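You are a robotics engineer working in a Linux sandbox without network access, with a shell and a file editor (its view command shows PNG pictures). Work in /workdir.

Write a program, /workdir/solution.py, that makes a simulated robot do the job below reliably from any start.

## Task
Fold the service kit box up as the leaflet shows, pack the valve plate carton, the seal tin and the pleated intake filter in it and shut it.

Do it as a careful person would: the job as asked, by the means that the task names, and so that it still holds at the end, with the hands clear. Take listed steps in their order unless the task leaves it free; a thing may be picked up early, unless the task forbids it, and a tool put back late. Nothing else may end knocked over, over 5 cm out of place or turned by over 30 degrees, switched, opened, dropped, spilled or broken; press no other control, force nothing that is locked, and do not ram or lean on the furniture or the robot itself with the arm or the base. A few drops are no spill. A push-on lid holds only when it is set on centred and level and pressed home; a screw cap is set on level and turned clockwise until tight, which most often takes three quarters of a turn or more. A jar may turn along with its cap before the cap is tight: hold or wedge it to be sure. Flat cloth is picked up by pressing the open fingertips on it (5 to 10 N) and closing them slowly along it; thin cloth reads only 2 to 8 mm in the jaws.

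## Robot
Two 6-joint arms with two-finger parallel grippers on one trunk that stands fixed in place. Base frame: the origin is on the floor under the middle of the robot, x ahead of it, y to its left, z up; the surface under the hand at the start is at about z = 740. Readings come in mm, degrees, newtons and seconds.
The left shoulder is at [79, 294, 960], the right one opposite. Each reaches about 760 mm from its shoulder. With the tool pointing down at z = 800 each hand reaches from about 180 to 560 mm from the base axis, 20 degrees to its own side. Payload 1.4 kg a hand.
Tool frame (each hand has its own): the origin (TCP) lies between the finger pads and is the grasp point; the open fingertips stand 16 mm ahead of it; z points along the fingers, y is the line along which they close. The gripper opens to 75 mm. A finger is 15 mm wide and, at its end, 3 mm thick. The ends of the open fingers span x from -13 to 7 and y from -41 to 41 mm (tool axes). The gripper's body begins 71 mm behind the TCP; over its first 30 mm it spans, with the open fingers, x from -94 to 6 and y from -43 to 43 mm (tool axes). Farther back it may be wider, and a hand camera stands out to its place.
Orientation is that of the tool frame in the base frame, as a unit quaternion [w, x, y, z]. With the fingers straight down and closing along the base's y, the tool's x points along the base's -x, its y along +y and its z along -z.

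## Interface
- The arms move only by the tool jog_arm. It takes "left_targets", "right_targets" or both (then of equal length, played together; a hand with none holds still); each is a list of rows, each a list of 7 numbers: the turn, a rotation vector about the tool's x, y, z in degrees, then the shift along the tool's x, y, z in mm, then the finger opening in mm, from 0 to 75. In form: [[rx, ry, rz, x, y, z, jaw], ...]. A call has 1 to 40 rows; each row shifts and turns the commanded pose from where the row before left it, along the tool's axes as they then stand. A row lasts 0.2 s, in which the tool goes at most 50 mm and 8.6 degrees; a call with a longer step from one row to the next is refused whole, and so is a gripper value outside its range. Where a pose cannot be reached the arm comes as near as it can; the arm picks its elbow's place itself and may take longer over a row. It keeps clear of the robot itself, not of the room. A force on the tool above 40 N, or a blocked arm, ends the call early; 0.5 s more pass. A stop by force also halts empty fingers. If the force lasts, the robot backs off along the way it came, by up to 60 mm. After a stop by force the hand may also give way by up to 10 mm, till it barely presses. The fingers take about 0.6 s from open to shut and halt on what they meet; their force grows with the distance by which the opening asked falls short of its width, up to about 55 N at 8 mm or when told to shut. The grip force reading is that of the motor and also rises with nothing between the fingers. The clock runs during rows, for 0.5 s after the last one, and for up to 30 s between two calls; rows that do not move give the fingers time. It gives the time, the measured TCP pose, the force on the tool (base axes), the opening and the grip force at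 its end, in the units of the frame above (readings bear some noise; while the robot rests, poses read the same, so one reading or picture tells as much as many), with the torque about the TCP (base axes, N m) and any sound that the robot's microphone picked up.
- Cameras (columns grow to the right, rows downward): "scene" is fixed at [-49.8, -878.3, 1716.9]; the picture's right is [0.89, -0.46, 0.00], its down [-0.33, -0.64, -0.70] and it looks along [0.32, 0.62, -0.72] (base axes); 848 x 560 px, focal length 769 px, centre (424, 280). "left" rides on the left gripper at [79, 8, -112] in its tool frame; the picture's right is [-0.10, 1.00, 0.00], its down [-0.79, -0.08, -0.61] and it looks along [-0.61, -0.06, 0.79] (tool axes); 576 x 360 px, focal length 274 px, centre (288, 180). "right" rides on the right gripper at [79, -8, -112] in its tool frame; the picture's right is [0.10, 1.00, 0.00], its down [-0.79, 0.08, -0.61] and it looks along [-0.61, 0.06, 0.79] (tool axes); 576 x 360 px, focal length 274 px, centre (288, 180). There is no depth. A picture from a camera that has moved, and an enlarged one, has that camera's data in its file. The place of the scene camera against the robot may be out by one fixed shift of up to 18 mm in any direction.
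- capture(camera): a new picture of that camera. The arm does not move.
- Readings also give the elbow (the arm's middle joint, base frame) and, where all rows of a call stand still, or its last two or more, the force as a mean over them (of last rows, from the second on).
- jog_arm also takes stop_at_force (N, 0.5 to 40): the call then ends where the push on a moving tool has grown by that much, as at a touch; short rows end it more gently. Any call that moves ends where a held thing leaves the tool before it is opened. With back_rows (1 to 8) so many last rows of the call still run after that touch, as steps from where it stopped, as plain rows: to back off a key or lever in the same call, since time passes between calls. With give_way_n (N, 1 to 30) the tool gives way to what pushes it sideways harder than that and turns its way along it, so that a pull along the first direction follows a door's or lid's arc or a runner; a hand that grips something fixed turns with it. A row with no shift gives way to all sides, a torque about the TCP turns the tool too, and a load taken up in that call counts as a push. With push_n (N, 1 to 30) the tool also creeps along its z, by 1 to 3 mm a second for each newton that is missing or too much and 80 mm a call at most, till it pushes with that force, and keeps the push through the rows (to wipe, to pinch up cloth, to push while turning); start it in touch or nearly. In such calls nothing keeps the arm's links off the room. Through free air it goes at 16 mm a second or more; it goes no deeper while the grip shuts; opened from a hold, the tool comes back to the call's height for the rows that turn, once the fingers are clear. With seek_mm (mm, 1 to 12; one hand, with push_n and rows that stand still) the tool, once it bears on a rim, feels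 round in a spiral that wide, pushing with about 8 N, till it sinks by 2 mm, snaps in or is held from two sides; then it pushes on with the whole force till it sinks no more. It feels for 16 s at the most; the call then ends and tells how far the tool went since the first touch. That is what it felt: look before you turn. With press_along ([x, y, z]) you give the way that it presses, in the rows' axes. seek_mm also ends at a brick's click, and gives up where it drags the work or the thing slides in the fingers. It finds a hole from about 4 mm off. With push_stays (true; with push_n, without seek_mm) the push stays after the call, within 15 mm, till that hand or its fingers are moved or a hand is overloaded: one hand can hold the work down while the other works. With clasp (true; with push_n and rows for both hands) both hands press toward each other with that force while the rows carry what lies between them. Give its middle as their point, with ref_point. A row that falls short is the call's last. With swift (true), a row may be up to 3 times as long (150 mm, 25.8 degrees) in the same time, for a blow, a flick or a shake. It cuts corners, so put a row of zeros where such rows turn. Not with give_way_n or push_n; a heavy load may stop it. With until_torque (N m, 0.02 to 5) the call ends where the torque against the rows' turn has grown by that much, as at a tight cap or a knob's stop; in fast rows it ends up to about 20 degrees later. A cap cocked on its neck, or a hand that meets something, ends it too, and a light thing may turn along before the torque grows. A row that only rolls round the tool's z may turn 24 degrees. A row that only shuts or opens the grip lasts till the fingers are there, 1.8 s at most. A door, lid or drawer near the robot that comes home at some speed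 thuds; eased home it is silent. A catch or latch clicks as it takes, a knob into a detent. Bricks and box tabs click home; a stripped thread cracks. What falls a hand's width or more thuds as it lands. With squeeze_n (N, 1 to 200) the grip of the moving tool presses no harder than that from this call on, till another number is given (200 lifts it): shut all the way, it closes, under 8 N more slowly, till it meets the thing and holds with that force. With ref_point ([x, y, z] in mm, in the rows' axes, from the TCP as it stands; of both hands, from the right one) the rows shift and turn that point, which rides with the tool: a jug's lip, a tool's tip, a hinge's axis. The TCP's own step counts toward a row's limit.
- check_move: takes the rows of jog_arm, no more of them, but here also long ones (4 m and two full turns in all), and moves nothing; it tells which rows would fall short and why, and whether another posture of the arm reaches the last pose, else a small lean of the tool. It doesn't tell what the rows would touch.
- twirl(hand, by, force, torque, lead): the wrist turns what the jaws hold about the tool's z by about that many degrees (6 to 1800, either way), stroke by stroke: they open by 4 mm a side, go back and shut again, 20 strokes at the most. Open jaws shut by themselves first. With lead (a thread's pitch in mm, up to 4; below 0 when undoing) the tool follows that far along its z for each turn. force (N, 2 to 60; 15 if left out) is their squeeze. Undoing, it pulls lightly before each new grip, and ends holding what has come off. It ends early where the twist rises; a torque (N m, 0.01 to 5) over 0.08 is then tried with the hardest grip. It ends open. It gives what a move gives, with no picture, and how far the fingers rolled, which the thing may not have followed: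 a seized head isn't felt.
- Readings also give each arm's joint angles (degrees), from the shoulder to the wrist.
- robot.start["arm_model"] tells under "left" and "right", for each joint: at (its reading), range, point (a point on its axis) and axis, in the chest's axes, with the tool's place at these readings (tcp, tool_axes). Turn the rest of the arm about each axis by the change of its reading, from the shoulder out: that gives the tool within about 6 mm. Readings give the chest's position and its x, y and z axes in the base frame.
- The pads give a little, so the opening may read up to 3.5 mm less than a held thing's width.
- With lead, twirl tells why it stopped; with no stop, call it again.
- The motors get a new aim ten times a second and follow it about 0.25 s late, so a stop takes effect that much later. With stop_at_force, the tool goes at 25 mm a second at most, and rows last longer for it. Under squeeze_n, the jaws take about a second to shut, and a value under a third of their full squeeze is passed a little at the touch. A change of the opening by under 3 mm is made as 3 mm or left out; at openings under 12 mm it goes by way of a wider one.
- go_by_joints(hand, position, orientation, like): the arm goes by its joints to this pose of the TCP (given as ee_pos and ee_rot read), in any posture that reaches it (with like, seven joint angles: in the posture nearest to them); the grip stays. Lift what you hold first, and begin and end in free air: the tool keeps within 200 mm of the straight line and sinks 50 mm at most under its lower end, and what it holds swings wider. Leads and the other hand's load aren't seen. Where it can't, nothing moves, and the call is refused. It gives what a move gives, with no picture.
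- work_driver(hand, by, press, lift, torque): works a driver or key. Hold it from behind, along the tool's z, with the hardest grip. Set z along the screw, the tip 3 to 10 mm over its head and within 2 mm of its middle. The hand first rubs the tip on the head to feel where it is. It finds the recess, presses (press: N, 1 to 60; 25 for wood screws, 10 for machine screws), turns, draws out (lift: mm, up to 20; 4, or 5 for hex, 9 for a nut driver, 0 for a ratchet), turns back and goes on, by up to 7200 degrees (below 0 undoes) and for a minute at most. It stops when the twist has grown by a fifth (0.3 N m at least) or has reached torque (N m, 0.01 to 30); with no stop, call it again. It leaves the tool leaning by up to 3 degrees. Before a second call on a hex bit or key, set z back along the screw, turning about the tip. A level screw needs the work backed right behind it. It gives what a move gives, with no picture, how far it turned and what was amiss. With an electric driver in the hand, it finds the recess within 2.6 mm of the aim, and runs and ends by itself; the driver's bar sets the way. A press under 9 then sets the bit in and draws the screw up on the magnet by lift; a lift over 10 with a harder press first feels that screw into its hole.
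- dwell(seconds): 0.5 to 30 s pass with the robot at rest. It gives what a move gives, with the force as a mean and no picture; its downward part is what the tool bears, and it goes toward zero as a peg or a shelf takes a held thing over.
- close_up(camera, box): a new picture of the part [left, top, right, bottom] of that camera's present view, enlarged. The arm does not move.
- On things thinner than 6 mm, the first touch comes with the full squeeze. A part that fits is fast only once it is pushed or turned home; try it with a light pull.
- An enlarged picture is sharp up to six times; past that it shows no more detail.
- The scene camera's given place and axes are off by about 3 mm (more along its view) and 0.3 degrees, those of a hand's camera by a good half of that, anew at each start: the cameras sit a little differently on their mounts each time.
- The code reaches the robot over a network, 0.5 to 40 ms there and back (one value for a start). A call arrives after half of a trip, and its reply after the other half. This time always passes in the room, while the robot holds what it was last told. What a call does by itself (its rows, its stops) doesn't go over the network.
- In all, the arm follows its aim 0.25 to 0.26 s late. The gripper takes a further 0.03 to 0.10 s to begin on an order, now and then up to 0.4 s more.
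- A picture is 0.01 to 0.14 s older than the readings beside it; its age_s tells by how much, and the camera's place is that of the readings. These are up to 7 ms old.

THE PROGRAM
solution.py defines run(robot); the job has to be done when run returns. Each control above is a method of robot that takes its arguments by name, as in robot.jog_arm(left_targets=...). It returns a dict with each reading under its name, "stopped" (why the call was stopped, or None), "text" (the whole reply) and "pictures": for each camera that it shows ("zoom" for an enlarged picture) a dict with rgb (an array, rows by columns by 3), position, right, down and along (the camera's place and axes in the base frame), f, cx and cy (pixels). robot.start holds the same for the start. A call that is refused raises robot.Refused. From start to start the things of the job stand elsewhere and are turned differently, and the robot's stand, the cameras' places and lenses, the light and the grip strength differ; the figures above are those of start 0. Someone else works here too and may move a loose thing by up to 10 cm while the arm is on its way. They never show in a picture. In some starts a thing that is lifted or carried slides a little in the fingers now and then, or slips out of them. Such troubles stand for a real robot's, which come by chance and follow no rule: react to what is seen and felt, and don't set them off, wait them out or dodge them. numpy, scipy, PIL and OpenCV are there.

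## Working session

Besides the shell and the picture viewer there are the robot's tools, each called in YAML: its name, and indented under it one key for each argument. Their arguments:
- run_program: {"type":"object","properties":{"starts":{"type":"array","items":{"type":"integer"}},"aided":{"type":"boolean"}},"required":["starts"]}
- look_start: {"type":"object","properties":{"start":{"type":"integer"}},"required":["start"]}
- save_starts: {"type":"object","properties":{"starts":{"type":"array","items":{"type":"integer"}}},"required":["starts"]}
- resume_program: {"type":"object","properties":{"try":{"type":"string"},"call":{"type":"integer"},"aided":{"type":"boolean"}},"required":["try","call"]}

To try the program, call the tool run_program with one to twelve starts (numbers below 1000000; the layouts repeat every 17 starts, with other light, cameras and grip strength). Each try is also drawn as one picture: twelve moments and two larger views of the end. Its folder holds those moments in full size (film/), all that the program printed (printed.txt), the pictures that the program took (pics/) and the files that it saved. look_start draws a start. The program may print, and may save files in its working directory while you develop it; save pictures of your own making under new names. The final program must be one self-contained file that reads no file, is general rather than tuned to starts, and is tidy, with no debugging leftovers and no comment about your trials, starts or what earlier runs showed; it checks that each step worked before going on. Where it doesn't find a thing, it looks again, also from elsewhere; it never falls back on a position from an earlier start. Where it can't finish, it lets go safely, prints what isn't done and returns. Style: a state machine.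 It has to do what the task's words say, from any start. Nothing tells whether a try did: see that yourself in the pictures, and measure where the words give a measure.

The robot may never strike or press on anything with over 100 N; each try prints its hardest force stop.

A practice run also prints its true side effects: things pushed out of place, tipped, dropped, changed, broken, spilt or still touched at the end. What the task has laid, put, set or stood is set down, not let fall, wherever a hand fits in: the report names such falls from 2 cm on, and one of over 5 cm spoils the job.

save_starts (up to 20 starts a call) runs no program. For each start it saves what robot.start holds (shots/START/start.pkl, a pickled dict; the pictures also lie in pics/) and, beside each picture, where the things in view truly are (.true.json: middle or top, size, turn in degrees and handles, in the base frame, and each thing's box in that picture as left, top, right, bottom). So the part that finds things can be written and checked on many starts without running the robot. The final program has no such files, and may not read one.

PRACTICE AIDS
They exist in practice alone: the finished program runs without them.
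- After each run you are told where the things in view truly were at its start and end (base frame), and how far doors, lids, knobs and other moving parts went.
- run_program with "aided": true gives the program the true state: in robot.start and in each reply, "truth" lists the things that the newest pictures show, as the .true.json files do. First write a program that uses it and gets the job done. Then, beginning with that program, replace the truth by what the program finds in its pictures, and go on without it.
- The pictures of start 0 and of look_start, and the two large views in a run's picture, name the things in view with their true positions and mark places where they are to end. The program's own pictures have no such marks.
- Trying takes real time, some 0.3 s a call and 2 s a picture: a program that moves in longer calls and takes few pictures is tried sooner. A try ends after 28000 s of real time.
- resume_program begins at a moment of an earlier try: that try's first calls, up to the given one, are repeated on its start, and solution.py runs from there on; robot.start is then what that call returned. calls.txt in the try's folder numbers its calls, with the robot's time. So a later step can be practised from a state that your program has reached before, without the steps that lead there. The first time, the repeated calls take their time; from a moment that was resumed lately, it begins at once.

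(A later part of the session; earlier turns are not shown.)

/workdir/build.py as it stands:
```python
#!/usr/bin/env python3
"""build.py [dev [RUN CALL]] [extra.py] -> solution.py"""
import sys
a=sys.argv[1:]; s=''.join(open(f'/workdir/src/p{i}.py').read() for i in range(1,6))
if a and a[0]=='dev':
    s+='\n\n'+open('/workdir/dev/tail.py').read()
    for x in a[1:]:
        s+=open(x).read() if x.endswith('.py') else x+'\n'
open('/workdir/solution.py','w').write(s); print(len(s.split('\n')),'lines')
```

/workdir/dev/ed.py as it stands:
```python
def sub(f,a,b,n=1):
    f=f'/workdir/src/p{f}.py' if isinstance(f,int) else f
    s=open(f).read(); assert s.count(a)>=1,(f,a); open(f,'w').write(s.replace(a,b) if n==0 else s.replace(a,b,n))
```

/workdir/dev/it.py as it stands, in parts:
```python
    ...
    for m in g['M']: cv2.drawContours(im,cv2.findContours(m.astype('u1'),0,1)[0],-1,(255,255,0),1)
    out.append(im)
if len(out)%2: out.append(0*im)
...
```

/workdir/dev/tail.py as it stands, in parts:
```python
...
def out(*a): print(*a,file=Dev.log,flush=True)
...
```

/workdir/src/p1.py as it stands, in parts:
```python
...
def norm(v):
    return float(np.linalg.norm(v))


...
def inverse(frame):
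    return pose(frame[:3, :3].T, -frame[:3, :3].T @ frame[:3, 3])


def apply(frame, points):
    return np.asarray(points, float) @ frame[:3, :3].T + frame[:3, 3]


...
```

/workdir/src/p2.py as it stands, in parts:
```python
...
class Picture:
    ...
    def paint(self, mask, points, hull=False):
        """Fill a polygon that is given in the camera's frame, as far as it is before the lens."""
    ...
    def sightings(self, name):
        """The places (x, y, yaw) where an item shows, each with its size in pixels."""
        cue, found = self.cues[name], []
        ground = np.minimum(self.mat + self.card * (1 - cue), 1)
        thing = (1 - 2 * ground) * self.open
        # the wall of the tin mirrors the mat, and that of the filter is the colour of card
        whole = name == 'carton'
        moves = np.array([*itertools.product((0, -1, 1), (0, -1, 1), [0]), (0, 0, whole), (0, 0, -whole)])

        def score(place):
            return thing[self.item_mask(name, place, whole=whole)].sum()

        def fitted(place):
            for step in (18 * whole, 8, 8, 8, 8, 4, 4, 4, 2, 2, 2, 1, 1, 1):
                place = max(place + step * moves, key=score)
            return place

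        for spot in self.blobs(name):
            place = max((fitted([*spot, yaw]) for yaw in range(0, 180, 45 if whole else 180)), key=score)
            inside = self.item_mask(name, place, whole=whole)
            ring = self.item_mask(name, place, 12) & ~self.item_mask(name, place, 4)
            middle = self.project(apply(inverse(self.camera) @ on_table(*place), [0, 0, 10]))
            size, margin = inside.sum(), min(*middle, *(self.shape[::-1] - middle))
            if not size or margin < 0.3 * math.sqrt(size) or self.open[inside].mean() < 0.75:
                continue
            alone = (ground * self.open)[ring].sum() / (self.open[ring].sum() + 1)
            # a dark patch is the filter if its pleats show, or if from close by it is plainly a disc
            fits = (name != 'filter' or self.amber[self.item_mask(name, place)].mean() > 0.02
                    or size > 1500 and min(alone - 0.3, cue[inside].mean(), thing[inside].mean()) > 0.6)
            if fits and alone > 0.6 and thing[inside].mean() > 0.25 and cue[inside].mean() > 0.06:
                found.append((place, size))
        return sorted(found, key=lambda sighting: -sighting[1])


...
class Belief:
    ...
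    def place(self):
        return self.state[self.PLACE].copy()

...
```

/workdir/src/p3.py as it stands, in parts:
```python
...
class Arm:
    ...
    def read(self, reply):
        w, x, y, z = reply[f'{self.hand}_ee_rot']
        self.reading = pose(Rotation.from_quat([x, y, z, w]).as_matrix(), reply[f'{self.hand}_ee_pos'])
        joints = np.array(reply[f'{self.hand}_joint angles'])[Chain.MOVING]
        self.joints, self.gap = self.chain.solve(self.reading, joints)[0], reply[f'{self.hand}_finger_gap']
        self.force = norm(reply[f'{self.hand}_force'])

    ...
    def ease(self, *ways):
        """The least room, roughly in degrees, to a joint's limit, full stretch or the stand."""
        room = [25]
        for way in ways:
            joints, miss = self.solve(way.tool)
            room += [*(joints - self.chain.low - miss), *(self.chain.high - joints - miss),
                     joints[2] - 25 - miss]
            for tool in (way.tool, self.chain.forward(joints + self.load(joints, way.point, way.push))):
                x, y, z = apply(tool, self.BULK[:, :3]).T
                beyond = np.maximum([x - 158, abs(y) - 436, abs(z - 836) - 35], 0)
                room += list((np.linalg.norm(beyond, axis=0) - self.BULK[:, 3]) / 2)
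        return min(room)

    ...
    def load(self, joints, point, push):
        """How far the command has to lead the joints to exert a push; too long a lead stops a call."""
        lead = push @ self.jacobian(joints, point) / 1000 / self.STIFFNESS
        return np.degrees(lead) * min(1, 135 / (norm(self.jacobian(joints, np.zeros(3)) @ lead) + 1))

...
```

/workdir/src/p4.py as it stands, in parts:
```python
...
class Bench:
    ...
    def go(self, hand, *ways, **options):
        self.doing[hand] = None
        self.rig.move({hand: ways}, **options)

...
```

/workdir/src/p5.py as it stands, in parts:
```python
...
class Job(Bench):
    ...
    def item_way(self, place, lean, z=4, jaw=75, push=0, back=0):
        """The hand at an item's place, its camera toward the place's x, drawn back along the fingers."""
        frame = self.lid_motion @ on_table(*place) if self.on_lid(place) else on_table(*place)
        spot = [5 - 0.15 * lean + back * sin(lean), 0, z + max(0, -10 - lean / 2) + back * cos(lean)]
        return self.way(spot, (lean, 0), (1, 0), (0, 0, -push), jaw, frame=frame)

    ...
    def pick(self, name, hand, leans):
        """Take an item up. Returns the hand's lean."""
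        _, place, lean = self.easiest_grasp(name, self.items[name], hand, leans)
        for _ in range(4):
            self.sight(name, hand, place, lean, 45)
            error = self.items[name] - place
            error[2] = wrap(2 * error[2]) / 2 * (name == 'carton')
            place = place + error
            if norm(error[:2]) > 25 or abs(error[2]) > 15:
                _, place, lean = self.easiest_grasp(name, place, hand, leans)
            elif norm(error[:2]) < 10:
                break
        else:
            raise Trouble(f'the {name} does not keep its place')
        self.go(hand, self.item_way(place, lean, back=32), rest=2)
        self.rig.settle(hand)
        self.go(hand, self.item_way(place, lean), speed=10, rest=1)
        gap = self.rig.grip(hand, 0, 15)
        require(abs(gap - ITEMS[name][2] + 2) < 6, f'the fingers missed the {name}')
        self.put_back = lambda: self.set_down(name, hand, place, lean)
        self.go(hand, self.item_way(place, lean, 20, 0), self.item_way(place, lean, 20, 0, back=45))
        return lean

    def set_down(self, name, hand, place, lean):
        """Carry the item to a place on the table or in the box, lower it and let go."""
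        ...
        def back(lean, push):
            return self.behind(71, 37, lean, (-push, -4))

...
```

View /tmp/c.png

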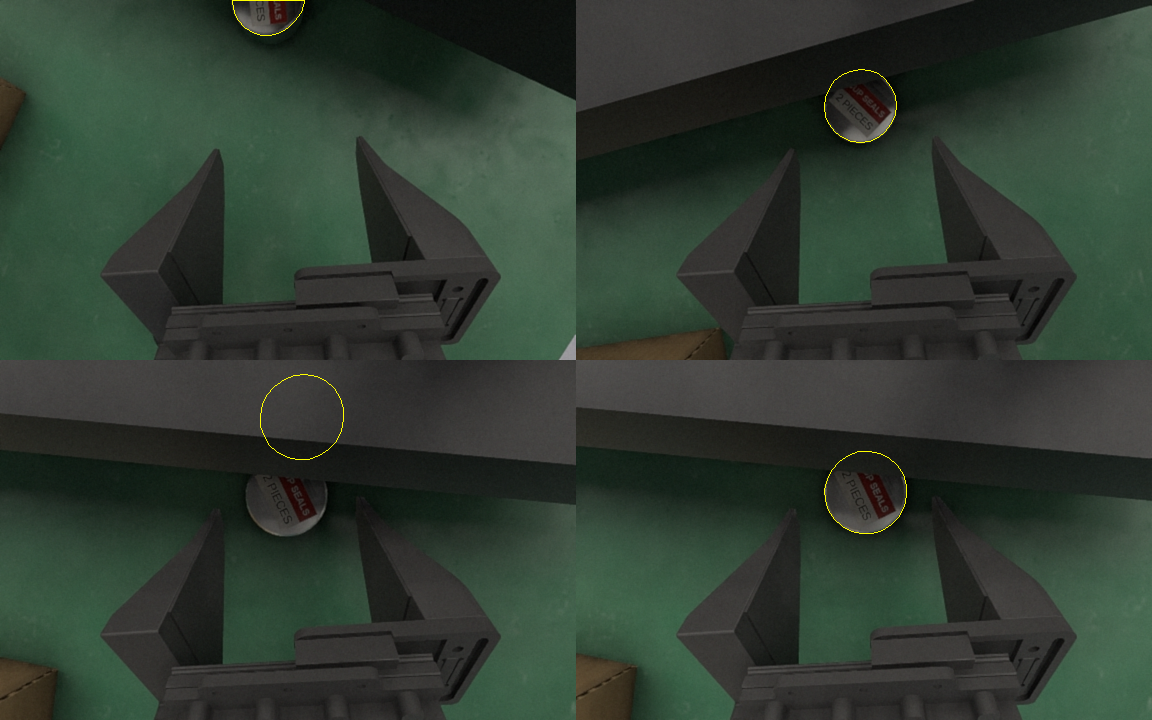

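```bash
cd /workdir && sed -n 1,191p src/p2.py
```

```text
# ---------------------------------------------------------------- pictures

def ramp(value, zero, one):
    return np.clip((value - zero) / (one - zero), 0, 1)


def sample(image, pixels):
    grid = np.asarray(pixels, 'f4').reshape(len(pixels), -1, 2)
    return cv2.remap(image, grid[..., 0], grid[..., 1], cv2.INTER_LINEAR).reshape(pixels.shape[:-1])


class Picture:
    """A hand camera's picture, taken with open jaws and sorted by colour."""

    # the open gripper as the left camera sees it
    GRIPPER = np.array([(214, 151), (97, 270), (155, 359), (449, 359), (507, 278), (468, 226),
                        (360, 139), (358, 160), (373, 268), (300, 274), (290, 305), (224, 310),
                        (222, 175)])
    # the outline of one open finger's end in the tool frame
    FINGER = np.array([(-12.5, 37.5, 8.5), (-4, 37.5, 16.8), (5.6, 37.5, 15.6), (5.5, 40.5, 16.1),
                       (5.5, 45, -8.8)])
    SHIFTS = np.dstack(np.meshgrid(*[np.arange(-12, 12.1, 0.25)] * 2)).reshape(-1, 2)

    def __init__(self, hand, data):
        self.hand, self.focal = hand, data['f']
        self.centre = np.array([data['cx'], data['cy']]) - 0.5
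        self.read = pose_from_axes([data[k] for k in ('right', 'down', 'along')], data['position'])
        self.camera = self.read
        self.shape = data['rgb'].shape[:2]
        gripper = self.GRIPPER if hand == 'left' else self.GRIPPER * [-1, 1] + [575, 0]
        hidden = cv2.fillPoly(np.zeros(self.shape, 'u1'), [gripper.astype('i4')], 1)
        self.open = (1 - cv2.dilate(hidden, np.ones((19, 19)))).astype('f4')

        rgb = cv2.GaussianBlur(data['rgb'].astype('f4'), (0, 0), 0.8)
        grey = rgb[320:350, 220:360].mean((0, 1))  # the gripper's body gives the white balance
        r, g, b = (rgb * (grey.mean() / grey).astype('f4')).transpose(2, 0, 1)
        total = r + g + b + 15
        self.light, self.green = g, g - r
        self.mat = ramp((g - r) / total, 0.02, 0.09) * ramp((g - b) / total, -0.01, 0.02)
        self.card = ramp((r - g) / total, 0.02, 0.045) * ramp((r - b) / total, 0.06, 0.1)
        self.amber = ramp((g - b) / total, 0.08, 0.13) * (r > g)
        dark = ramp(total / (3 * grey.mean() + 15), 1.7, 1.4) * ramp(abs(g - r) / total, 0.05, 0.03)
        self.cues = {'carton': ramp((b - r) / total, 0.18, 0.26) * ramp((b - g) / total, 0.04, 0.1),
                     'tin': ramp((r - g) / total, 0.11, 0.17) * ramp((g - b) / total, 0.07, 0.04),
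                     'filter': dark * self.open}

    def project(self, points):
        """Pixels of points in the camera's frame."""
        return points[..., :2] / np.maximum(points[..., 2:], 5) * self.focal + self.centre

    def finger_match(self, corners, side):
        """For each shift, how well a finger's outline (camera frame) lies on a dark to light edge."""
        points, directions = along_outline(self.project(corners), 1.5)
        normals = side * directions[:, 1::-1] * [1, -1]
        pixels = points[:, :2] + self.SHIFTS[:, None]
        step = sample(self.light, pixels + normals) - sample(self.light, pixels - normals)
        return np.clip(step, -20, 20).mean(1)

    def on_plane(self, pixel, z):
        ray = self.camera[:3, :3] @ [*((pixel - self.centre) / self.focal), 1]
        return (self.camera[:3, 3] + ray * (z - self.camera[2, 3]) / min(ray[2], -1e-3))[:2]

    def from_above(self, image, grid):
        """An image's values at the grid's points on the table."""
        return sample(image, self.project(apply(inverse(self.camera), grid)))

    def paint(self, mask, points, hull=False):
        """Fill a polygon that is given in the camera's frame, as far as it is before the lens."""
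        if points[:, 2].min() < 20:
            kept = []
            for a, b in zip(points, np.roll(points, -1, 0)):
                if a[2] >= 20:
                    kept.append(a)
                if (a[2] >= 20) != (b[2] >= 20):
                    kept.append(a + (b - a) * (20 - a[2]) / (b[2] - a[2]))
            points = np.array(kept)
        if len(points):
            pixels = np.round(self.project(points) * 16).astype('i4')
            cv2.fillPoly(mask, [cv2.convexHull(pixels) if hull else pixels], 255, shift=4)
        return mask

    def silhouette(self, view, angles, names=PANELS):
        """The mask of these panels; view takes the box's frame to the camera's."""
        frames, mask = panel_frames(angles), np.zeros(self.shape, 'u1')
        for name in names:
            for z in (0, CARD / 2, CARD):
                self.paint(mask, apply(view @ frames[name], at_height(PANELS[name][3], z)))
        return mask

    def outline(self, view, angles):
        """Points on the box's silhouette: their panels, places on them, pixels and normals."""
        frames, mask, found = panel_frames(angles), self.silhouette(view, angles), []
        for index, (name, (points, directions)) in enumerate(EDGES.items()):
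            frame = view @ frames[name]
            low, high, ahead = (self.project(apply(frame, points + step))
                                for step in (0, [0, 0, CARD], directions))
            across = (ahead - low)[:, ::-1] * [1, -1]
            across /= np.linalg.norm(across, axis=1, keepdims=True) + 1e-9
            for normals in (across, -across):
                upper = ((high - low) * normals).sum(1, keepdims=True) > 0
                pixels = np.where(upper, high, low)
                inside, near, far = (sample(mask, pixels + k * normals) for k in (-1.5, 2, 4))
                keep = (inside > 128) & (near < 60) & (far < 60) & (apply(frame, points)[:, 2] > 20)
                keep &= ((pixels > 4) & (pixels < np.array(self.shape[::-1]) - 5)).all(1)
                places = points + upper * [0, 0, CARD]
                found.append((np.full(keep.sum(), index), places[keep], pixels[keep], normals[keep]))
        return [np.concatenate(column) for column in zip(*found)]

    def edges_near(self, pixels, normals, reach):
        """How far along each normal the card gives way to the mat, and where it does at all."""
        steps = np.arange(-reach - 7, reach + 5.0)
        line = pixels[:, None] + steps[:, None] * normals[:, None]
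        mat, card = (np.c_[np.zeros(len(line)), np.cumsum(sample(image, line), 1)]
                     for image in (self.mat, self.card))
        i = np.arange(7, len(steps) - 3)
        score = (mat[:, i + 4] - 2 * mat[:, i] + mat[:, i - 4]) / 4
        score *= ramp(card[:, i] - card[:, i - 7], 0, 2.5)
        best = (score - 0.25 * abs(steps[i] - 0.5) / reach).argmax(1)
        fine = steps[i][best, None] - 0.5 + np.arange(-3, 3.1, 0.5)
        green = sample(self.green, pixels[:, None] + fine[..., None] * normals[:, None])
        weight = np.maximum(np.diff(green, axis=1), 0) ** 2 + 1e-9
        offsets = (weight * (fine[:, 1:] - 0.25)).sum(1) / weight.sum(1)
        return offsets, score[np.arange(len(line)), best] > 0.5

    def agreement(self, view, angles):
        """For each panel, how many outline points the picture bears out and how many it refutes."""
        panels, _, pixels, normals = self.outline(view, angles)
        right = wrong = np.zeros(0, bool)
        if len(panels):
            offsets, found = self.edges_near(pixels, normals, 4)
            right = found & (abs(offsets) < 2)
            wrong = ~right & ((sample(self.mat, pixels - 3 * normals) > 0.6)
                              | (sample(self.card, pixels + 3 * normals) > 0.6))
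        return [np.bincount(panels[which], minlength=len(PANELS)) for which in (right, wrong)]

    def best_angles(self, view, angles, doubt):
        """The angles in doubt, near the expected ones, that cover most card and least mat."""
        own = carried_by(next(iter(doubt)))
        others = self.silhouette(view, angles, [name for name in PANELS if name not in own])
        gain = (self.card - self.mat) * (cv2.dilate(others, np.ones((5, 5))) == 0)
        step = (3, 6, 15)[len(doubt) - 1]
        tried = itertools.product(*[range(low, high + 1, step) for low, high in doubt.values()])
        tried = np.array([[angles[name] for name in doubt], *tried], float)
        masks = (self.silhouette(view, {**angles, **dict(zip(doubt, row))}, own) for row in tried)
        scores = np.array([cv2.mean(gain, mask)[0] * cv2.countNonZero(mask) for mask in masks])
        fitting = tried[scores > scores.max() - max(40, 0.04 * abs(scores.max()))]
        return dict(zip(doubt, min(fitting, key=lambda row: norm(row - tried[0]))))

    def box_guesses(self, around, angles, shift, swing):
        """The best few places (x, y, yaw) for the box within shift and swing of a place."""
        cell, half = 5, 68
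        steps = np.arange(-half - shift // cell, half + shift // cell + 1) * cell
        grid = np.dstack([*np.meshgrid(around[0] + steps, around[1] + steps),
                          np.full((len(steps),) * 2, TABLE)])
        evidence = self.from_above(self.card - self.mat, grid)
        eye, frames, guesses = self.camera[:3, 3], panel_frames(angles), []
        for yaw in around[2] + np.arange(-swing, swing + 1, 4):
            shadow = np.zeros((2 * half + 1,) * 2, 'f4')
            for name, panel in PANELS.items():
                points = apply(on_table(*around[:2], yaw) @ frames[name], at_height(panel[3], 1))
                stretch = (eye[2] - TABLE) / np.maximum(eye[2] - points[:, 2:], 30)
                cast = (eye + (points - eye) * stretch)[:, :2] - around[:2]
                cv2.fillPoly(shadow, [np.round(cast / cell + half).astype('i4')], 1)
            _, score, _, best = cv2.minMaxLoc(cv2.matchTemplate(evidence, shadow, cv2.TM_CCORR))
            guesses.append((score, *(around[:2] + steps[half + np.array(best)]), yaw))
        chosen = []
        for _, *place in sorted(guesses, reverse=True):
            if len(chosen) < 4 and all(abs(wrap(place[2] - other[2])) > 12 for other in chosen):
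                chosen.append(np.array(place))
        return chosen

    def item_mask(self, name, place, grow=0, whole=True):
        """An item's silhouette at (x, y, yaw), or that of its top."""
        outline, height, _ = ITEMS[name]
        outline = np.array(outline) * (1 + grow / norm(outline[0]))
        points = np.vstack([at_height(outline, z) for z in (height * (not whole), height)])
        points = apply(inverse(self.camera) @ on_table(*place), points)
        return self.paint(np.zeros(self.shape, 'u1'), points, hull=True) > 0

    def blobs(self, name):
        """Where on the table there are patches of an item's colour of about the right size."""
        cue = cv2.morphologyEx((self.cues[name] > 0.5).astype('u1'), cv2.MORPH_CLOSE, np.ones((5, 5)))
        _, _, stats, middles = cv2.connectedComponentsWithStats(cue)
        for area, middle in zip(stats[1:, cv2.CC_STAT_AREA], middles[1:]):
            spot = self.on_plane(middle, TABLE + ITEMS[name][1])
            if area > 20 and 130 < spot[0] < 720 and abs(spot[1]) < 660:
                if 0.05 < area / (self.item_mask(name, [*spot, 0]).sum() + 1) < 1.8:
                    yield spot
```

```bash
cd /workdir && cp -r src bak/src_110 && grep -n "^TABLE\|^CARD\|^TIP\|^HANDS\|^ITEMS" -A1 src/p1.py | head -n 30; cat dev/ed.py; cat dev/reg.py | head -n 50
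```

```text
18:HANDS = ('left', 'right')
19:TABLE = 740.0
20:TIP = np.array([0, 0, 16.0])  # the fingertips' middle in the tool frame
21-
--
162:CARD = 3.0
163-SIDE = [(86.5, -68.2), (135, -68.2), (135, 68.2), (86.5, 68.2)]
--
200:ITEMS = {
201-    'carton': ([(46, 29), (-46, 29), (-46, -29), (46, -29)], 18, 58),
def sub(f,a,b,n=1):
    f=f'/workdir/src/p{f}.py' if isinstance(f,int) else f
    s=open(f).read(); assert s.count(a)>=1,(f,a); open(f,'w').write(s.replace(a,b) if n==0 else s.replace(a,b,n))
# sightings old (/tmp/p2_old.py) against new on stored pictures
import sys,glob,json,numpy as np
from PIL import Image
def mod(p2):
    g={}; exec(open('/workdir/src/p1.py').read()+open(p2).read(),g); return g
A,B=mod('/tmp/p2_old.py'),mod('/workdir/src/p2.py'); n=0
for r in sys.argv[1:]:
  for d in sorted(glob.glob(f'/workdir/runs/{r}*')):
    fs=sorted(glob.glob(d+'/pics/*_left.json')+glob.glob(d+'/pics/*_right.json'))
    for f in fs[:10]+fs[10:][-26:]:
        h=f.split('_')[-1][:-5]; j=json.load(open(f)); j['rgb']=np.array(Image.open(f[:-4]+'png').convert('RGB'))
        a,b=A['Picture'](h,j),B['Picture'](h,j)
        for name in A['ITEMS']:
            x,y=a.sightings(name),b.sightings(name); n+=len(y)
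            if len(x)!=len(y) or x and np.hypot(*(x[0][0]-y[0][0])[:2])>3.5: print(f[14:-5],name,[(p.round().tolist(),int(s)) for p,s in x],'->',[(p.round().tolist(),int(s)) for p,s in y])
print(n)
```

```bash
cd /workdir && cp src/p2.py /tmp/p2_old.py && python - <<'E'
exec(open('dev/ed.py').read())
sub(1,"""TIP = np.array([0, 0, 16.0])  # the fingertips' middle in the tool frame
""","""TIP = np.array([0, 0, 16.0])  # the fingertips' middle in the tool frame
STAND = np.array([(0, -436, 801), (158, 436, 871)])  # two corners of the robot's stand, over the table
""")
sub(3,"""                x, y, z = apply(tool, self.BULK[:, :3]).T
                beyond = np.maximum([x - 158, abs(y) - 436, abs(z - 836) - 35], 0)
                room += list((np.linalg.norm(beyond, axis=0) - self.BULK[:, 3]) / 2)
""","""                balls = apply(tool, self.BULK[:, :3])
                room += list((np.linalg.norm(balls - np.clip(balls, *STAND), axis=1) - self.BULK[:, 3]) / 2)
""")
sub(2,'''    def blobs(self, name):
        """Where on the table there are patches of an item's colour of about the right size."""
        cue = cv2.morphologyEx((self.cues[name] > 0.5).astype('u1'), cv2.MORPH_CLOSE, np.ones((5, 5)))
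        _, _, stats, middles = cv2.connectedComponentsWithStats(cue)
''','''    def past_stand(self):
        """The mask of what the robot's stand does not hide."""
        mask, (back, front) = np.zeros(self.shape, 'u1'), STAND
        for x, z in ((front[0], back[2]), (back[0], front[2])):
            face = (x, back[1], z), (x, front[1], z), front, front * [1, -1, 1]
            self.paint(mask, apply(inverse(self.camera), face))
        return cv2.dilate(mask, np.ones((9, 9))) == 0

    def blobs(self, name, cue):
        """Where on the table there are patches of an item's colour of about the right size."""
        patches = cv2.morphologyEx((cue > 0.5).astype('u1'), cv2.MORPH_CLOSE, np.ones((5, 5)))
        _, _, stats, middles = cv2.connectedComponentsWithStats(patches)
''')
sub(2,"""        cue, found = self.cues[name], []
        ground = np.minimum(self.mat + self.card * (1 - cue), 1)
        thing = (1 - 2 * ground) * self.open
""","""        free, found = self.past_stand(), []
        cue, shown = self.cues[name] * free, self.open * free
        ground = np.minimum(self.mat + self.card * (1 - cue), 1)
        thing = (1 - 2 * ground) * shown
""")
sub(2,"for spot in self.blobs(name):","for spot in self.blobs(name, cue):")
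sub(2,"alone = (ground * self.open)[ring].sum() / (self.open[ring].sum() + 1)","alone = (ground * shown)[ring].sum() / (shown[ring].sum() + 1)")
sub(5,"""        self.put_back = lambda: self.set_down(name, hand, place, lean)
        self.go(hand, self.item_way(place, lean, 20, 0), self.item_way(place, lean, 20, 0, back=45))
""","""        place = np.r_[max(place[0], STAND[1, 0] + 62), place[1:]]  # out from under the stand
        self.put_back = lambda: self.set_down(name, hand, place, lean)
        self.go(hand, self.item_way(place, lean, 16, 0), self.item_way(place, lean, 20, 0, back=45))
""")
s=open('dev/it.py').read()
s=s.replace("    out.append(im)","    cv2.drawContours(im,cv2.findContours((~p.past_stand()).astype('u1'),0,1)[0],-1,(255,0,0),1); out.append(im)")
open('dev/it.py','w').write(s)
E
grep -n "def apply" -A3 src/p1.py; python dev/it.py 110_start53:565_left:tin 110_start53:589_left:tin 110_start53:591_left:tin 110_start53:618_left:tin 110_start53:569_left:tin 110_start53:575_left:tin; grep -n "^==" runs/102_start36/log.txt | sed -n 24,26p; ls runs/102_start36/pics | grep json | tail -n 60 | tr '\n' ' '
```

```text
99:def apply(frame, points):
100-    return np.asarray(points, float) @ frame[:3, :3].T + frame[:3, 3]
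101-
102-
/workdir/runs/110_start53/pics/565_left.json
  skip [167. 216.   0.] 2011 5.0 1.0
/workdir/runs/110_start53/pics/589_left.json
tin [166. 213.   0.] 4139 alone 0.93 True thing 0.76 cue 0.14 amber 0.0
/workdir/runs/110_start53/pics/591_left.json
tin [166. 214.   0.] 5407 alone 0.96 True thing 0.72 cue 0.12 amber 0.0
/workdir/runs/110_start53/pics/618_left.json
tin [166. 213.   0.] 5399 alone 0.95 True thing 0.72 cue 0.12 amber 0.0
/workdir/runs/110_start53/pics/569_left.json
/workdir/runs/110_start53/pics/575_left.json
396:== 403 t=719 fold wing+ right
430:== 439 t=773 fold wing- right
462:== 474 t=819 fold flap right
595_left.json 596_right.json 598_left.json 599_right.json 601_left.json 602_right.json 604_left.json 605_right.json 607_left.json 608_right.json 610_left.json 611_right.json 619_left.json 620_right.json 622_left.json 623_right.json 625_left.json 626_right.json 628_left.json 629_right.json 631_left.json 632_right.json 634_left.json 635_right.json 642_left.json 643_right.json 645_left.json 646_right.json 648_left.json 649_right.json 651_left.json 652_right.json 655_left.json 656_right.json 658_left.json 659_right.json 666_left.json 667_right.json 669_left.json 670_right.json 672_left.json 673_right.json 675_left.json 676_right.json 678_left.json 679_right.json 681_left.json 682_right.json 690_left.json 691_right.json 693_left.json 694_right.json 696_left.json 697_right.json 699_left.json 700_right.json 702_left.json 703_right.json 705_left.json 706_right.json 
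```

View /tmp/c.png

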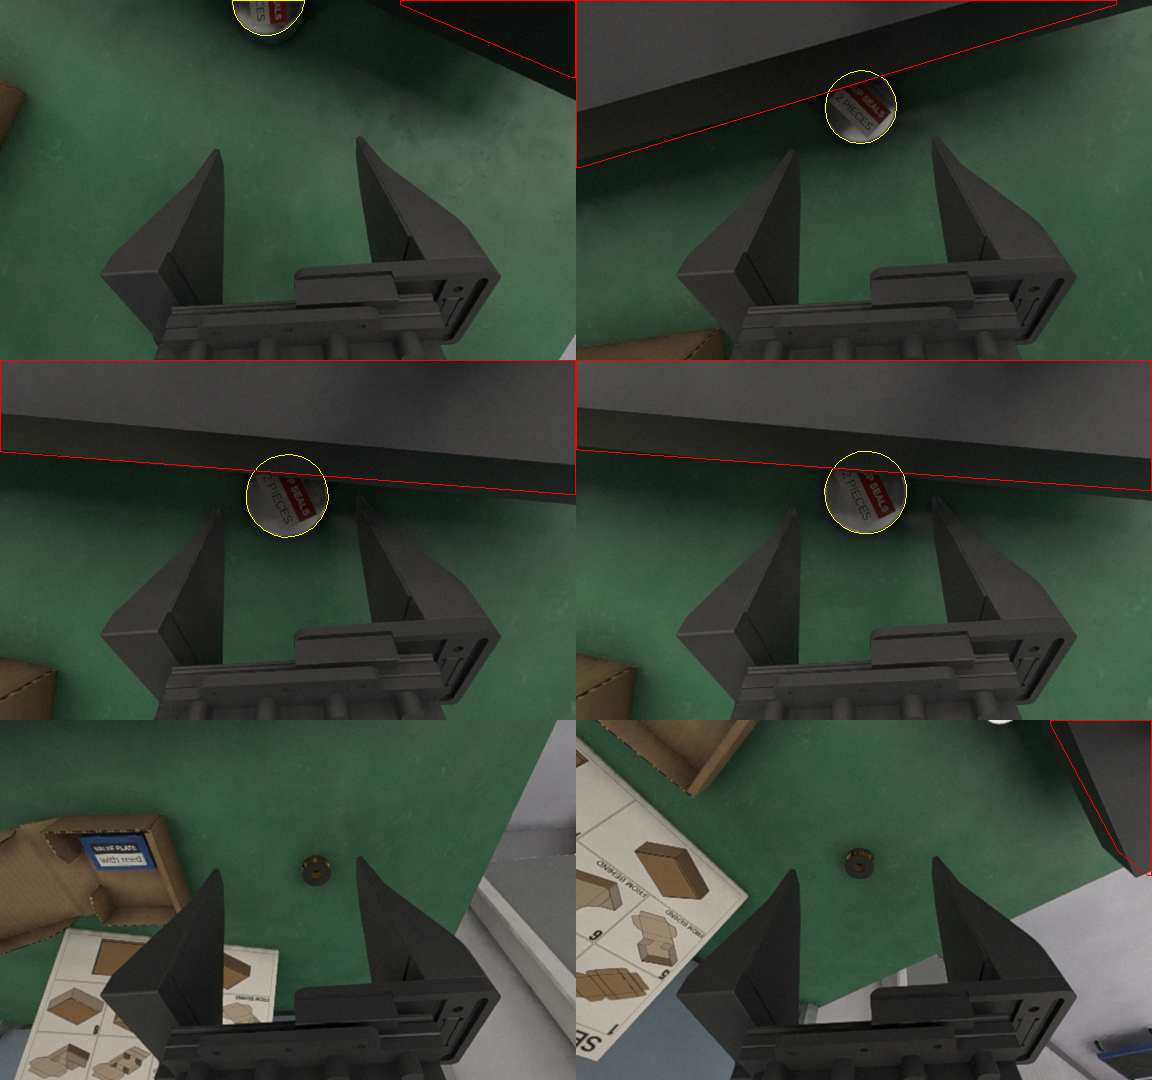

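```bash
cd /workdir && (timeout 500 python dev/reg.py 108_start4 102_start36 > /tmp/reg.txt 2>&1; tail -n 40 /tmp/reg.txt | cut -c1-200); python build.py dev "RESUME='102_start36'" "STOP=lambda j,name: len(Dev.troubles)>5 or Dev.states>46"; grep -n "^==" runs/102_start36/log.txt | sed -n 27,31p
```

```text
108_start47/pics/554_right filter [] -> [([205.0, -26.0, 0.0], 3376)]
219
2003 lines
482:== 494 t=851 tip
500:== 511 t=885 pack carton items [('carton', '330,-400,180'), ('tin', '224,265,0'), ('filter', '430,260,180')]
519:== 533 t=921 move_aside tin items [('tin', '224,265,0'), ('filter', '430,260,180')]
546:== 558 t=978 move_aside tin items [('tin', '158,197,0'), ('filter', '425,262,0')]
571:== 581 t=1022 move_aside tin items [('tin', '159,196,0'), ('filter', '423,261,0')]
```

resume_program:
  try: "102_start36"
  call: 558
  aided: true

```text
start 36: the program ran to its end; ended at 1170 s after 90 calls; force stops 0; side effects: none; picture: runs/111_start36/film.png
truly, at the start (base frame, mm): service kit box middle [328.0, 17.0, 741.0], turned -162.0 degrees; valve plate carton middle [322.0, -381.0, 749.0], turned 70.0 degrees; service kit box inside top [328.0, 15.0, 743.0], turned -162.0 degrees; seal tin middle [227.0, 267.0, 750.0], turned 28.0 degrees; pleated intake filter middle [412.0, 248.0, 751.0], turned 58.0 degrees; service kit box wall top middle [290.0, 134.0, 741.0], turned to -0.0 degrees (shut 90.0, open 0.0); service kit box front wall middle [298.0, 108.0, 741.0], turned to -0.0 degrees (shut 90.0, open 0.0); service kit box inner wall middle [282.0, 160.0, 741.0], turned to 0.0 degrees (shut 90.0, open 0.0); service kit box left front ear middle [403.0, 144.0, 741.0], turned to -0.0 degrees (shut 90.0, open 0.0);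 service kit box right front ear middle [193.0, 76.0, 741.0], turned to -0.0 degrees (shut 90.0, open 0.0); service kit box right back ear middle [252.0, -108.0, 741.0], turned to 0.0 degrees (shut 90.0, open 0.0); service kit box back wall middle [357.0, -74.0, 741.0], turned to -0.0 degrees (shut 90.0, open 0.0); service kit box right lid wing middle [291.0, -194.0, 741.0], turned to 0.0 degrees (shut 90.0, open 0.0); service kit box left side middle [433.0, 51.0, 741.0], turned to 0.0 degrees (shut 90.0, open 0.0); service kit box lid middle [385.0, -160.0, 741.0], turned to -0.0 degrees (shut 90.0, open 0.0); service kit box right side middle [222.0, -17.0, 741.0], turned to 0.0 degrees (shut 90.0, open 0.0)
truly, at the end (base frame, mm): service kit box inside top [394.0, -27.0, 743.0], turned 175.0 degrees; service kit box back wall middle [389.0, -98.0, 766.0], turned to 88.5 degrees (shut 90.0, open 0.0); service kit box lid middle [394.0, -32.0, 786.0], turned to 94.3 degrees (shut 90.0, open 0.0); service kit box right lid wing middle [316.0, -23.0, 768.0], turned to 100.7 degrees (shut 90.0, open 0.0); service kit box wall top middle [400.0, 43.0, 790.0], turned to 85.5 degrees (shut 90.0, open 0.0); service kit box right side middle [308.0, -19.0, 766.0], turned to 89.6 degrees (shut 90.0, open 0.0); service kit box front wall middle [400.0, 46.0, 766.0], turned to 89.4 degrees (shut 90.0, open 0.0); service kit box inner wall middle [400.0, 39.0, 766.0], turned to 93.6 degrees (shut 90.0, open 0.0); service kit box lid flap middle [399.0, 35.0, 763.0], turned to 85.6 degrees (shut 90.0, open 0.0); service kit box left side middle [481.0, -33.0, 766.0], turned to 89.6 degrees (shut 90.0, open 0.0)
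truly, parts that move: service kit box wall top turns from 90 (shut) to 0 (open) degrees: -0 at the start, -0 to 85.5 on the way, 85.5 at the end; service kit box front wall turns from 90 (shut) to 0 (open) degrees: -0 at the start, -0 to 90.5 on the way, 89.4 at the end; service kit box inner wall turns from 90 (shut) to 0 (open) degrees: 0 at the start, 0 to 98.3 on the way, 93.6 at the end; service kit box left front ear turns from 90 (shut) to 0 (open) degrees: -0 at the start, -0 to -0 on the way, -0 at the end; service kit box right front ear turns from 90 (shut) to 0 (open) degrees: -0 at the start, -0 to -0 on the way, -0 at the end; service kit box right back ear turns from 90 (shut) to 0 (open) degrees: 0 at the start, 0 to 91.3 on the way, 89.5 at the end; service kit box back wall turns from 90 (shut) to 0 (open) degrees: -0 at the start, -0 to 90.6 on the way, 88.5 at the end; service kit box right lid wing turns from 90 (shut) to 0 (open) degrees: 0 at the start, 0 to 101.2 on the way, 100.7 at the end
end: calls 648 clock 1170.3 states 5
```

```bash
cd /workdir && cut -c1-200 runs/111_start36/log.txt | head -n 40; python dev/it.py 108_start47:554_right:filter
```

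```text
RESUME /workdir/runs/102_start36/snaps.pkl 558 0.62
== 558 t=978 move_aside tin items [('tin', '158,197,0'), ('filter', '425,262,0')]
 559 park:1058 r[65,356,170] e[-1,0,-0] g75 | front=90 top=81 inner=98 back=28 flap=59 side+=89 side-=89 be+=89 be-=89 wing+=101 wing-=98 box=394,-26,741,175 carton=362,-21,752,0 tin=161,200,750,0 fil
 560 sight:1334 l[217,-209,76] e[0,-1,-1] g75 |
  look 561 l 54/0 box-6,-6,-0 top=90(81) inner=90(98)
 562 sight:1334 l[239,-208,49] e[4,-1,1] g75 |
  look 563 l 39/0 box-6,-6,-0 top=90(81) inner=90(98)
 564 pick:1361 l[242,-207,38] e[0,-1,-0] g75 |
 565 pick:1363 l[261,-205,13] e[1,-1,2] g75 |
 566 pick:1364 grip l[262,-204,12] e[2,0,1] g52 |
 567 pick:1368 l[165,-211,60] e[-8,2,-5] g52 | tin=257,197,798,2
 568 set_down:1379 l[143,-252,32] e[-2,-3,-0] g52 | tin=275,245,772,1
 570 set_down:1381 l[148,-249,19] e[3,1,-0] g52 | tin=270,243,759,1
 571 set_down:1382 l[145,-249,10] e[0,0,1] f[0,0,-3] g52 | tin=273,243,750,1
 572 set_down:1386 grip l[145,-250,10] e[0,0,1] f[0,0,-3] g63 |
 573 set_down:1387 l[141,-250,79] e[-5,-1,-1] g63 |
 574 set_down:1388 l[143,-249,97] e[-2,0,1] g75 |
== 574 t=1032 pack tin items [('tin', '270,240,250'), ('filter', '425,262,0')]
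 575 sight:1334 l[145,-263,83] e[0,1,-1] g75 |
  look 576 l 87/0 box-6,-6,-0 top=90(81) inner=90(98)
 577 sight:1334 l[146,-245,46] e[1,0,-2] g75 |
  look 578 l FAILED 0/0 box-6,-6,-0 top=90(81) inner=90(98)
 579 pick:1361 l[146,-249,35] e[0,0,-0] g75 |
 580 pick:1363 l[146,-257,4] e[1,0,0] g75 |
 581 pick:1364 grip l[145,-257,4] e[1,0,-0] g52 |
 582 pick:1368 l[139,-244,66] e[-9,2,3] g52 | tin=275,231,812,2
 583 pack:1422 l[-32,27,76] e[4,-1,1] g52 | tin=424,-55,818,1
  look 584 l FAILED 26/50 box-6,-6,-0 top=90(81) inner=90(98)
 585 pack:1422 l[-41,32,172] e[-1,2,7] g52 | tin=432,-63,914,2
  look 586 l 131/0 box-7,-7,-1 top=90(81) inner=90(98)
 587 pack:1422 l[-35,25,75] e[2,0,-0] g52 | tin=426,-58,820,1
 588 set_down:1379 l[-35,28,66] e[1,1,4] g52 | tin=426,-61,811,0
 592 set_down:1381 l[-36,29,20] e[0,2,5] g52 | tin=427,-62,765,0
 593 set_down:1382 l[-33,26,7] e[3,-1,2] f[0,0,-3] g52 | tin=425,-59,753,0
 594 set_down:1386 grip l[-34,27,9] e[2,0,4] f[0,0,-3] g63 |
 595 set_down:1387 l[-36,27,67] e[0,0,-8] g63 |
 596 set_down:1388 l[-34,26,85] e[2,-1,-6] g74 |
  look 597 l 103/0 box-7,-8,-1 top=90(81) inner=90(98)
== 597 t=1078 pack filter items [('filter', '425,262,0')]
 598 sight:1334 l[11,-296,84] e[-3,0,2] g74 |
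/workdir/runs/108_start47/pics/554_right.json
filter [360.  -9.   0.] 4779 alone 0.34 False thing 1.0 cue 0.23 amber 0.0
filter [205. -26.   0.] 3376 alone 0.63 True thing 0.94 cue 0.89 amber 0.027
filter [371.  -7.   0.] 4788 alone 0.33 False thing 1.0 cue 0.17 amber 0.0
  skip [239. 171.   0.] 637 156.0 0.0
filter [179. 428.   0.] 167 alone 0.46 True thing 0.75 cue 0.0 amber 0.186
```

View /tmp/c.png

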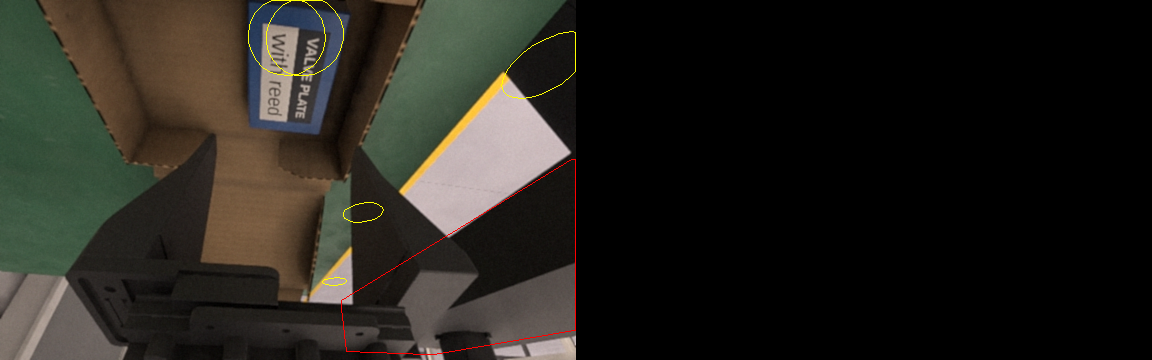

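```bash
cd /workdir && cat > dev/ring.py <<'E'
import sys,glob,json,numpy as np
from PIL import Image
src=open('/workdir/src/p1.py').read()+open('/workdir/src/p2.py').read()
src=src.replace("                found.append((place, size))","                found.append((place, size)); L.append((F,place.round().tolist(),int(size),round(float(alone),2),round(float(cue[ring].sum()/(shown[ring].sum()+1)),2)))")
g={'L':[]};exec(src,g)
for r in sys.argv[1:]:
  for d in sorted(glob.glob(f'/workdir/runs/{r}*')):
    fs=sorted(glob.glob(d+'/pics/*_left.json')+glob.glob(d+'/pics/*_right.json'))
    for f in fs:
        h=f.split('_')[-1][:-5]; j=json.load(open(f)); j['rgb']=np.array(Image.open(f[:-4]+'png').convert('RGB'))
        g['F']=f[14:-5]; g['Picture'](h,j).sightings('filter')
L=g['L']; print(len(L))
for l in sorted(L,key=lambda l:-l[4])[:14]: print(l)
E
(timeout 550 python dev/ring.py 108 > /tmp/r1.txt 2>&1 & timeout 550 python dev/ring.py 102 110 111 > /tmp/r2.txt 2>&1; wait); cat /tmp/r1.txt /tmp/r2.txt
```

```text
146
('108_start47/pics/476_left', [231.0, 151.0, 0.0], 971, 0.67, 0.31)
('108_start48/pics/395_right', [349.0, -56.0, 0.0], 543, 0.7, 0.3)
('108_start49/pics/485_right', [622.0, 500.0, 0.0], 383, 0.68, 0.26)
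('108_start48/pics/386_right', [346.0, -71.0, 0.0], 619, 0.74, 0.25)
('108_start49/pics/499_right', [618.0, 503.0, 0.0], 391, 0.71, 0.25)
('108_start47/pics/554_right', [205.0, -26.0, 0.0], 3376, 0.63, 0.19)
('108_start48/pics/146_right', [223.0, -30.0, 0.0], 1674, 0.61, 0.18)
('108_start47/pics/583_left', [411.0, 209.0, 0.0], 464, 0.74, 0.16)
('108_start50/pics/157_right', [194.0, -11.0, 0.0], 1170, 0.61, 0.15)
('108_start44/pics/527_left', [441.0, -135.0, 0.0], 1589, 0.64, 0.14)
('108_start53/pics/513_right', [443.0, -163.0, 0.0], 344, 0.81, 0.12)
('108_start44/pics/564_right', [329.0, -70.0, 0.0], 549, 0.81, 0.11)
('108_start48/pics/130_right', [222.0, -7.0, 0.0], 1304, 0.64, 0.1)
('108_start50/pics/580_right', [364.0, 7.0, 0.0], 435, 0.82, 0.1)
247
('102_start41/pics/096_right', [466.0, 254.0, 0.0], 260, 0.61, 0.35)
('102_start41/pics/410_right', [144.0, -273.0, 0.0], 6520, 0.62, 0.33)
('102_start40/pics/432_right', [333.0, -65.0, 0.0], 582, 0.68, 0.32)
('102_start37/pics/559_right', [357.0, -64.0, 0.0], 588, 0.7, 0.3)
('102_start40/pics/442_right', [341.0, -58.0, 0.0], 548, 0.7, 0.3)
('102_start42/pics/409_right', [346.0, -55.0, 0.0], 507, 0.69, 0.3)
('102_start41/pics/117_right', [515.0, 283.0, 0.0], 228, 0.68, 0.28)
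('102_start36/pics/567_right', [407.0, -181.0, 0.0], 1229, 0.65, 0.27)
('102_start41/pics/083_right', [469.0, 250.0, 0.0], 255, 0.7, 0.27)
('102_start35/pics/139_right', [544.0, 281.0, 0.0], 384, 0.68, 0.24)
('102_start40/pics/153_right', [221.0, -54.0, 0.0], 1694, 0.61, 0.16)
('102_start38/pics/548_left', [368.0, -30.0, 0.0], 2638, 0.62, 0.15)
('102_start41/pics/296_right', [482.0, 247.0, 0.0], 499, 0.83, 0.15)
('102_start42/pics/174_right', [221.0, -28.0, 0.0], 1497, 0.63, 0.15)
```

```bash
cd /workdir && python dev/it.py 108_start47:476_left:filter 108_start48:395_right:filter 108_start49:485_right:filter 108_start48:146_right:filter 102_start41:096_right:filter 102_start41:410_right:filter 102_start36:567_right:filter 108_start44:527_left:filter > /dev/null; grep -h "^== .*items" runs/108_start47/log.txt runs/108_start49/log.txt runs/102_start41/log.txt | cut -c1-170
```

```text
== 6 t=3 move_aside tin items [('carton', '514,-357,-5'), ('tin', '534,192,0'), ('filter', '349,287,0')]
== 28 t=51 move_aside tin items [('carton', '514,-357,-5'), ('tin', '527,273,0'), ('filter', '350,289,0')]
== 50 t=98 move_aside filter items [('carton', '514,-357,-5'), ('tin', '530,340,180'), ('filter', '350,289,0')]
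== 488 t=848 pack carton items [('carton', '514,-357,-5'), ('tin', '530,340,180'), ('filter', '350,400,110')]
== 508 t=881 pack tin items [('tin', '530,340,180'), ('filter', '350,400,110')]
== 532 t=921 pack filter items [('filter', '350,400,110')]
== 450 t=748 pack carton items [('carton', '312,-423,4'), ('tin', '312,322,0'), ('filter', '550,344,0')]
== 472 t=785 pack tin items [('tin', '312,322,0'), ('filter', '550,344,0')]
== 494 t=822 pack filter items [('filter', '550,344,0')]
== 6 t=4 move_aside carton items [('carton', '274,-383,39'), ('tin', '279,253,0'), ('filter', '502,282,0')]
== 460 t=787 pack carton items [('carton', '334,-401,0'), ('tin', '278,251,0'), ('filter', '500,281,0')]
== 480 t=821 pack tin items [('tin', '278,251,0'), ('filter', '500,281,0')]
== 500 t=858 pack filter items [('filter', '500,281,0')]<string>:459: RuntimeWarning: Mean of empty slice.
numpy/_core/_methods.py:144: RuntimeWarning: invalid value encountered in divide
  ret = ret.dtype.type(ret / rcount)
```

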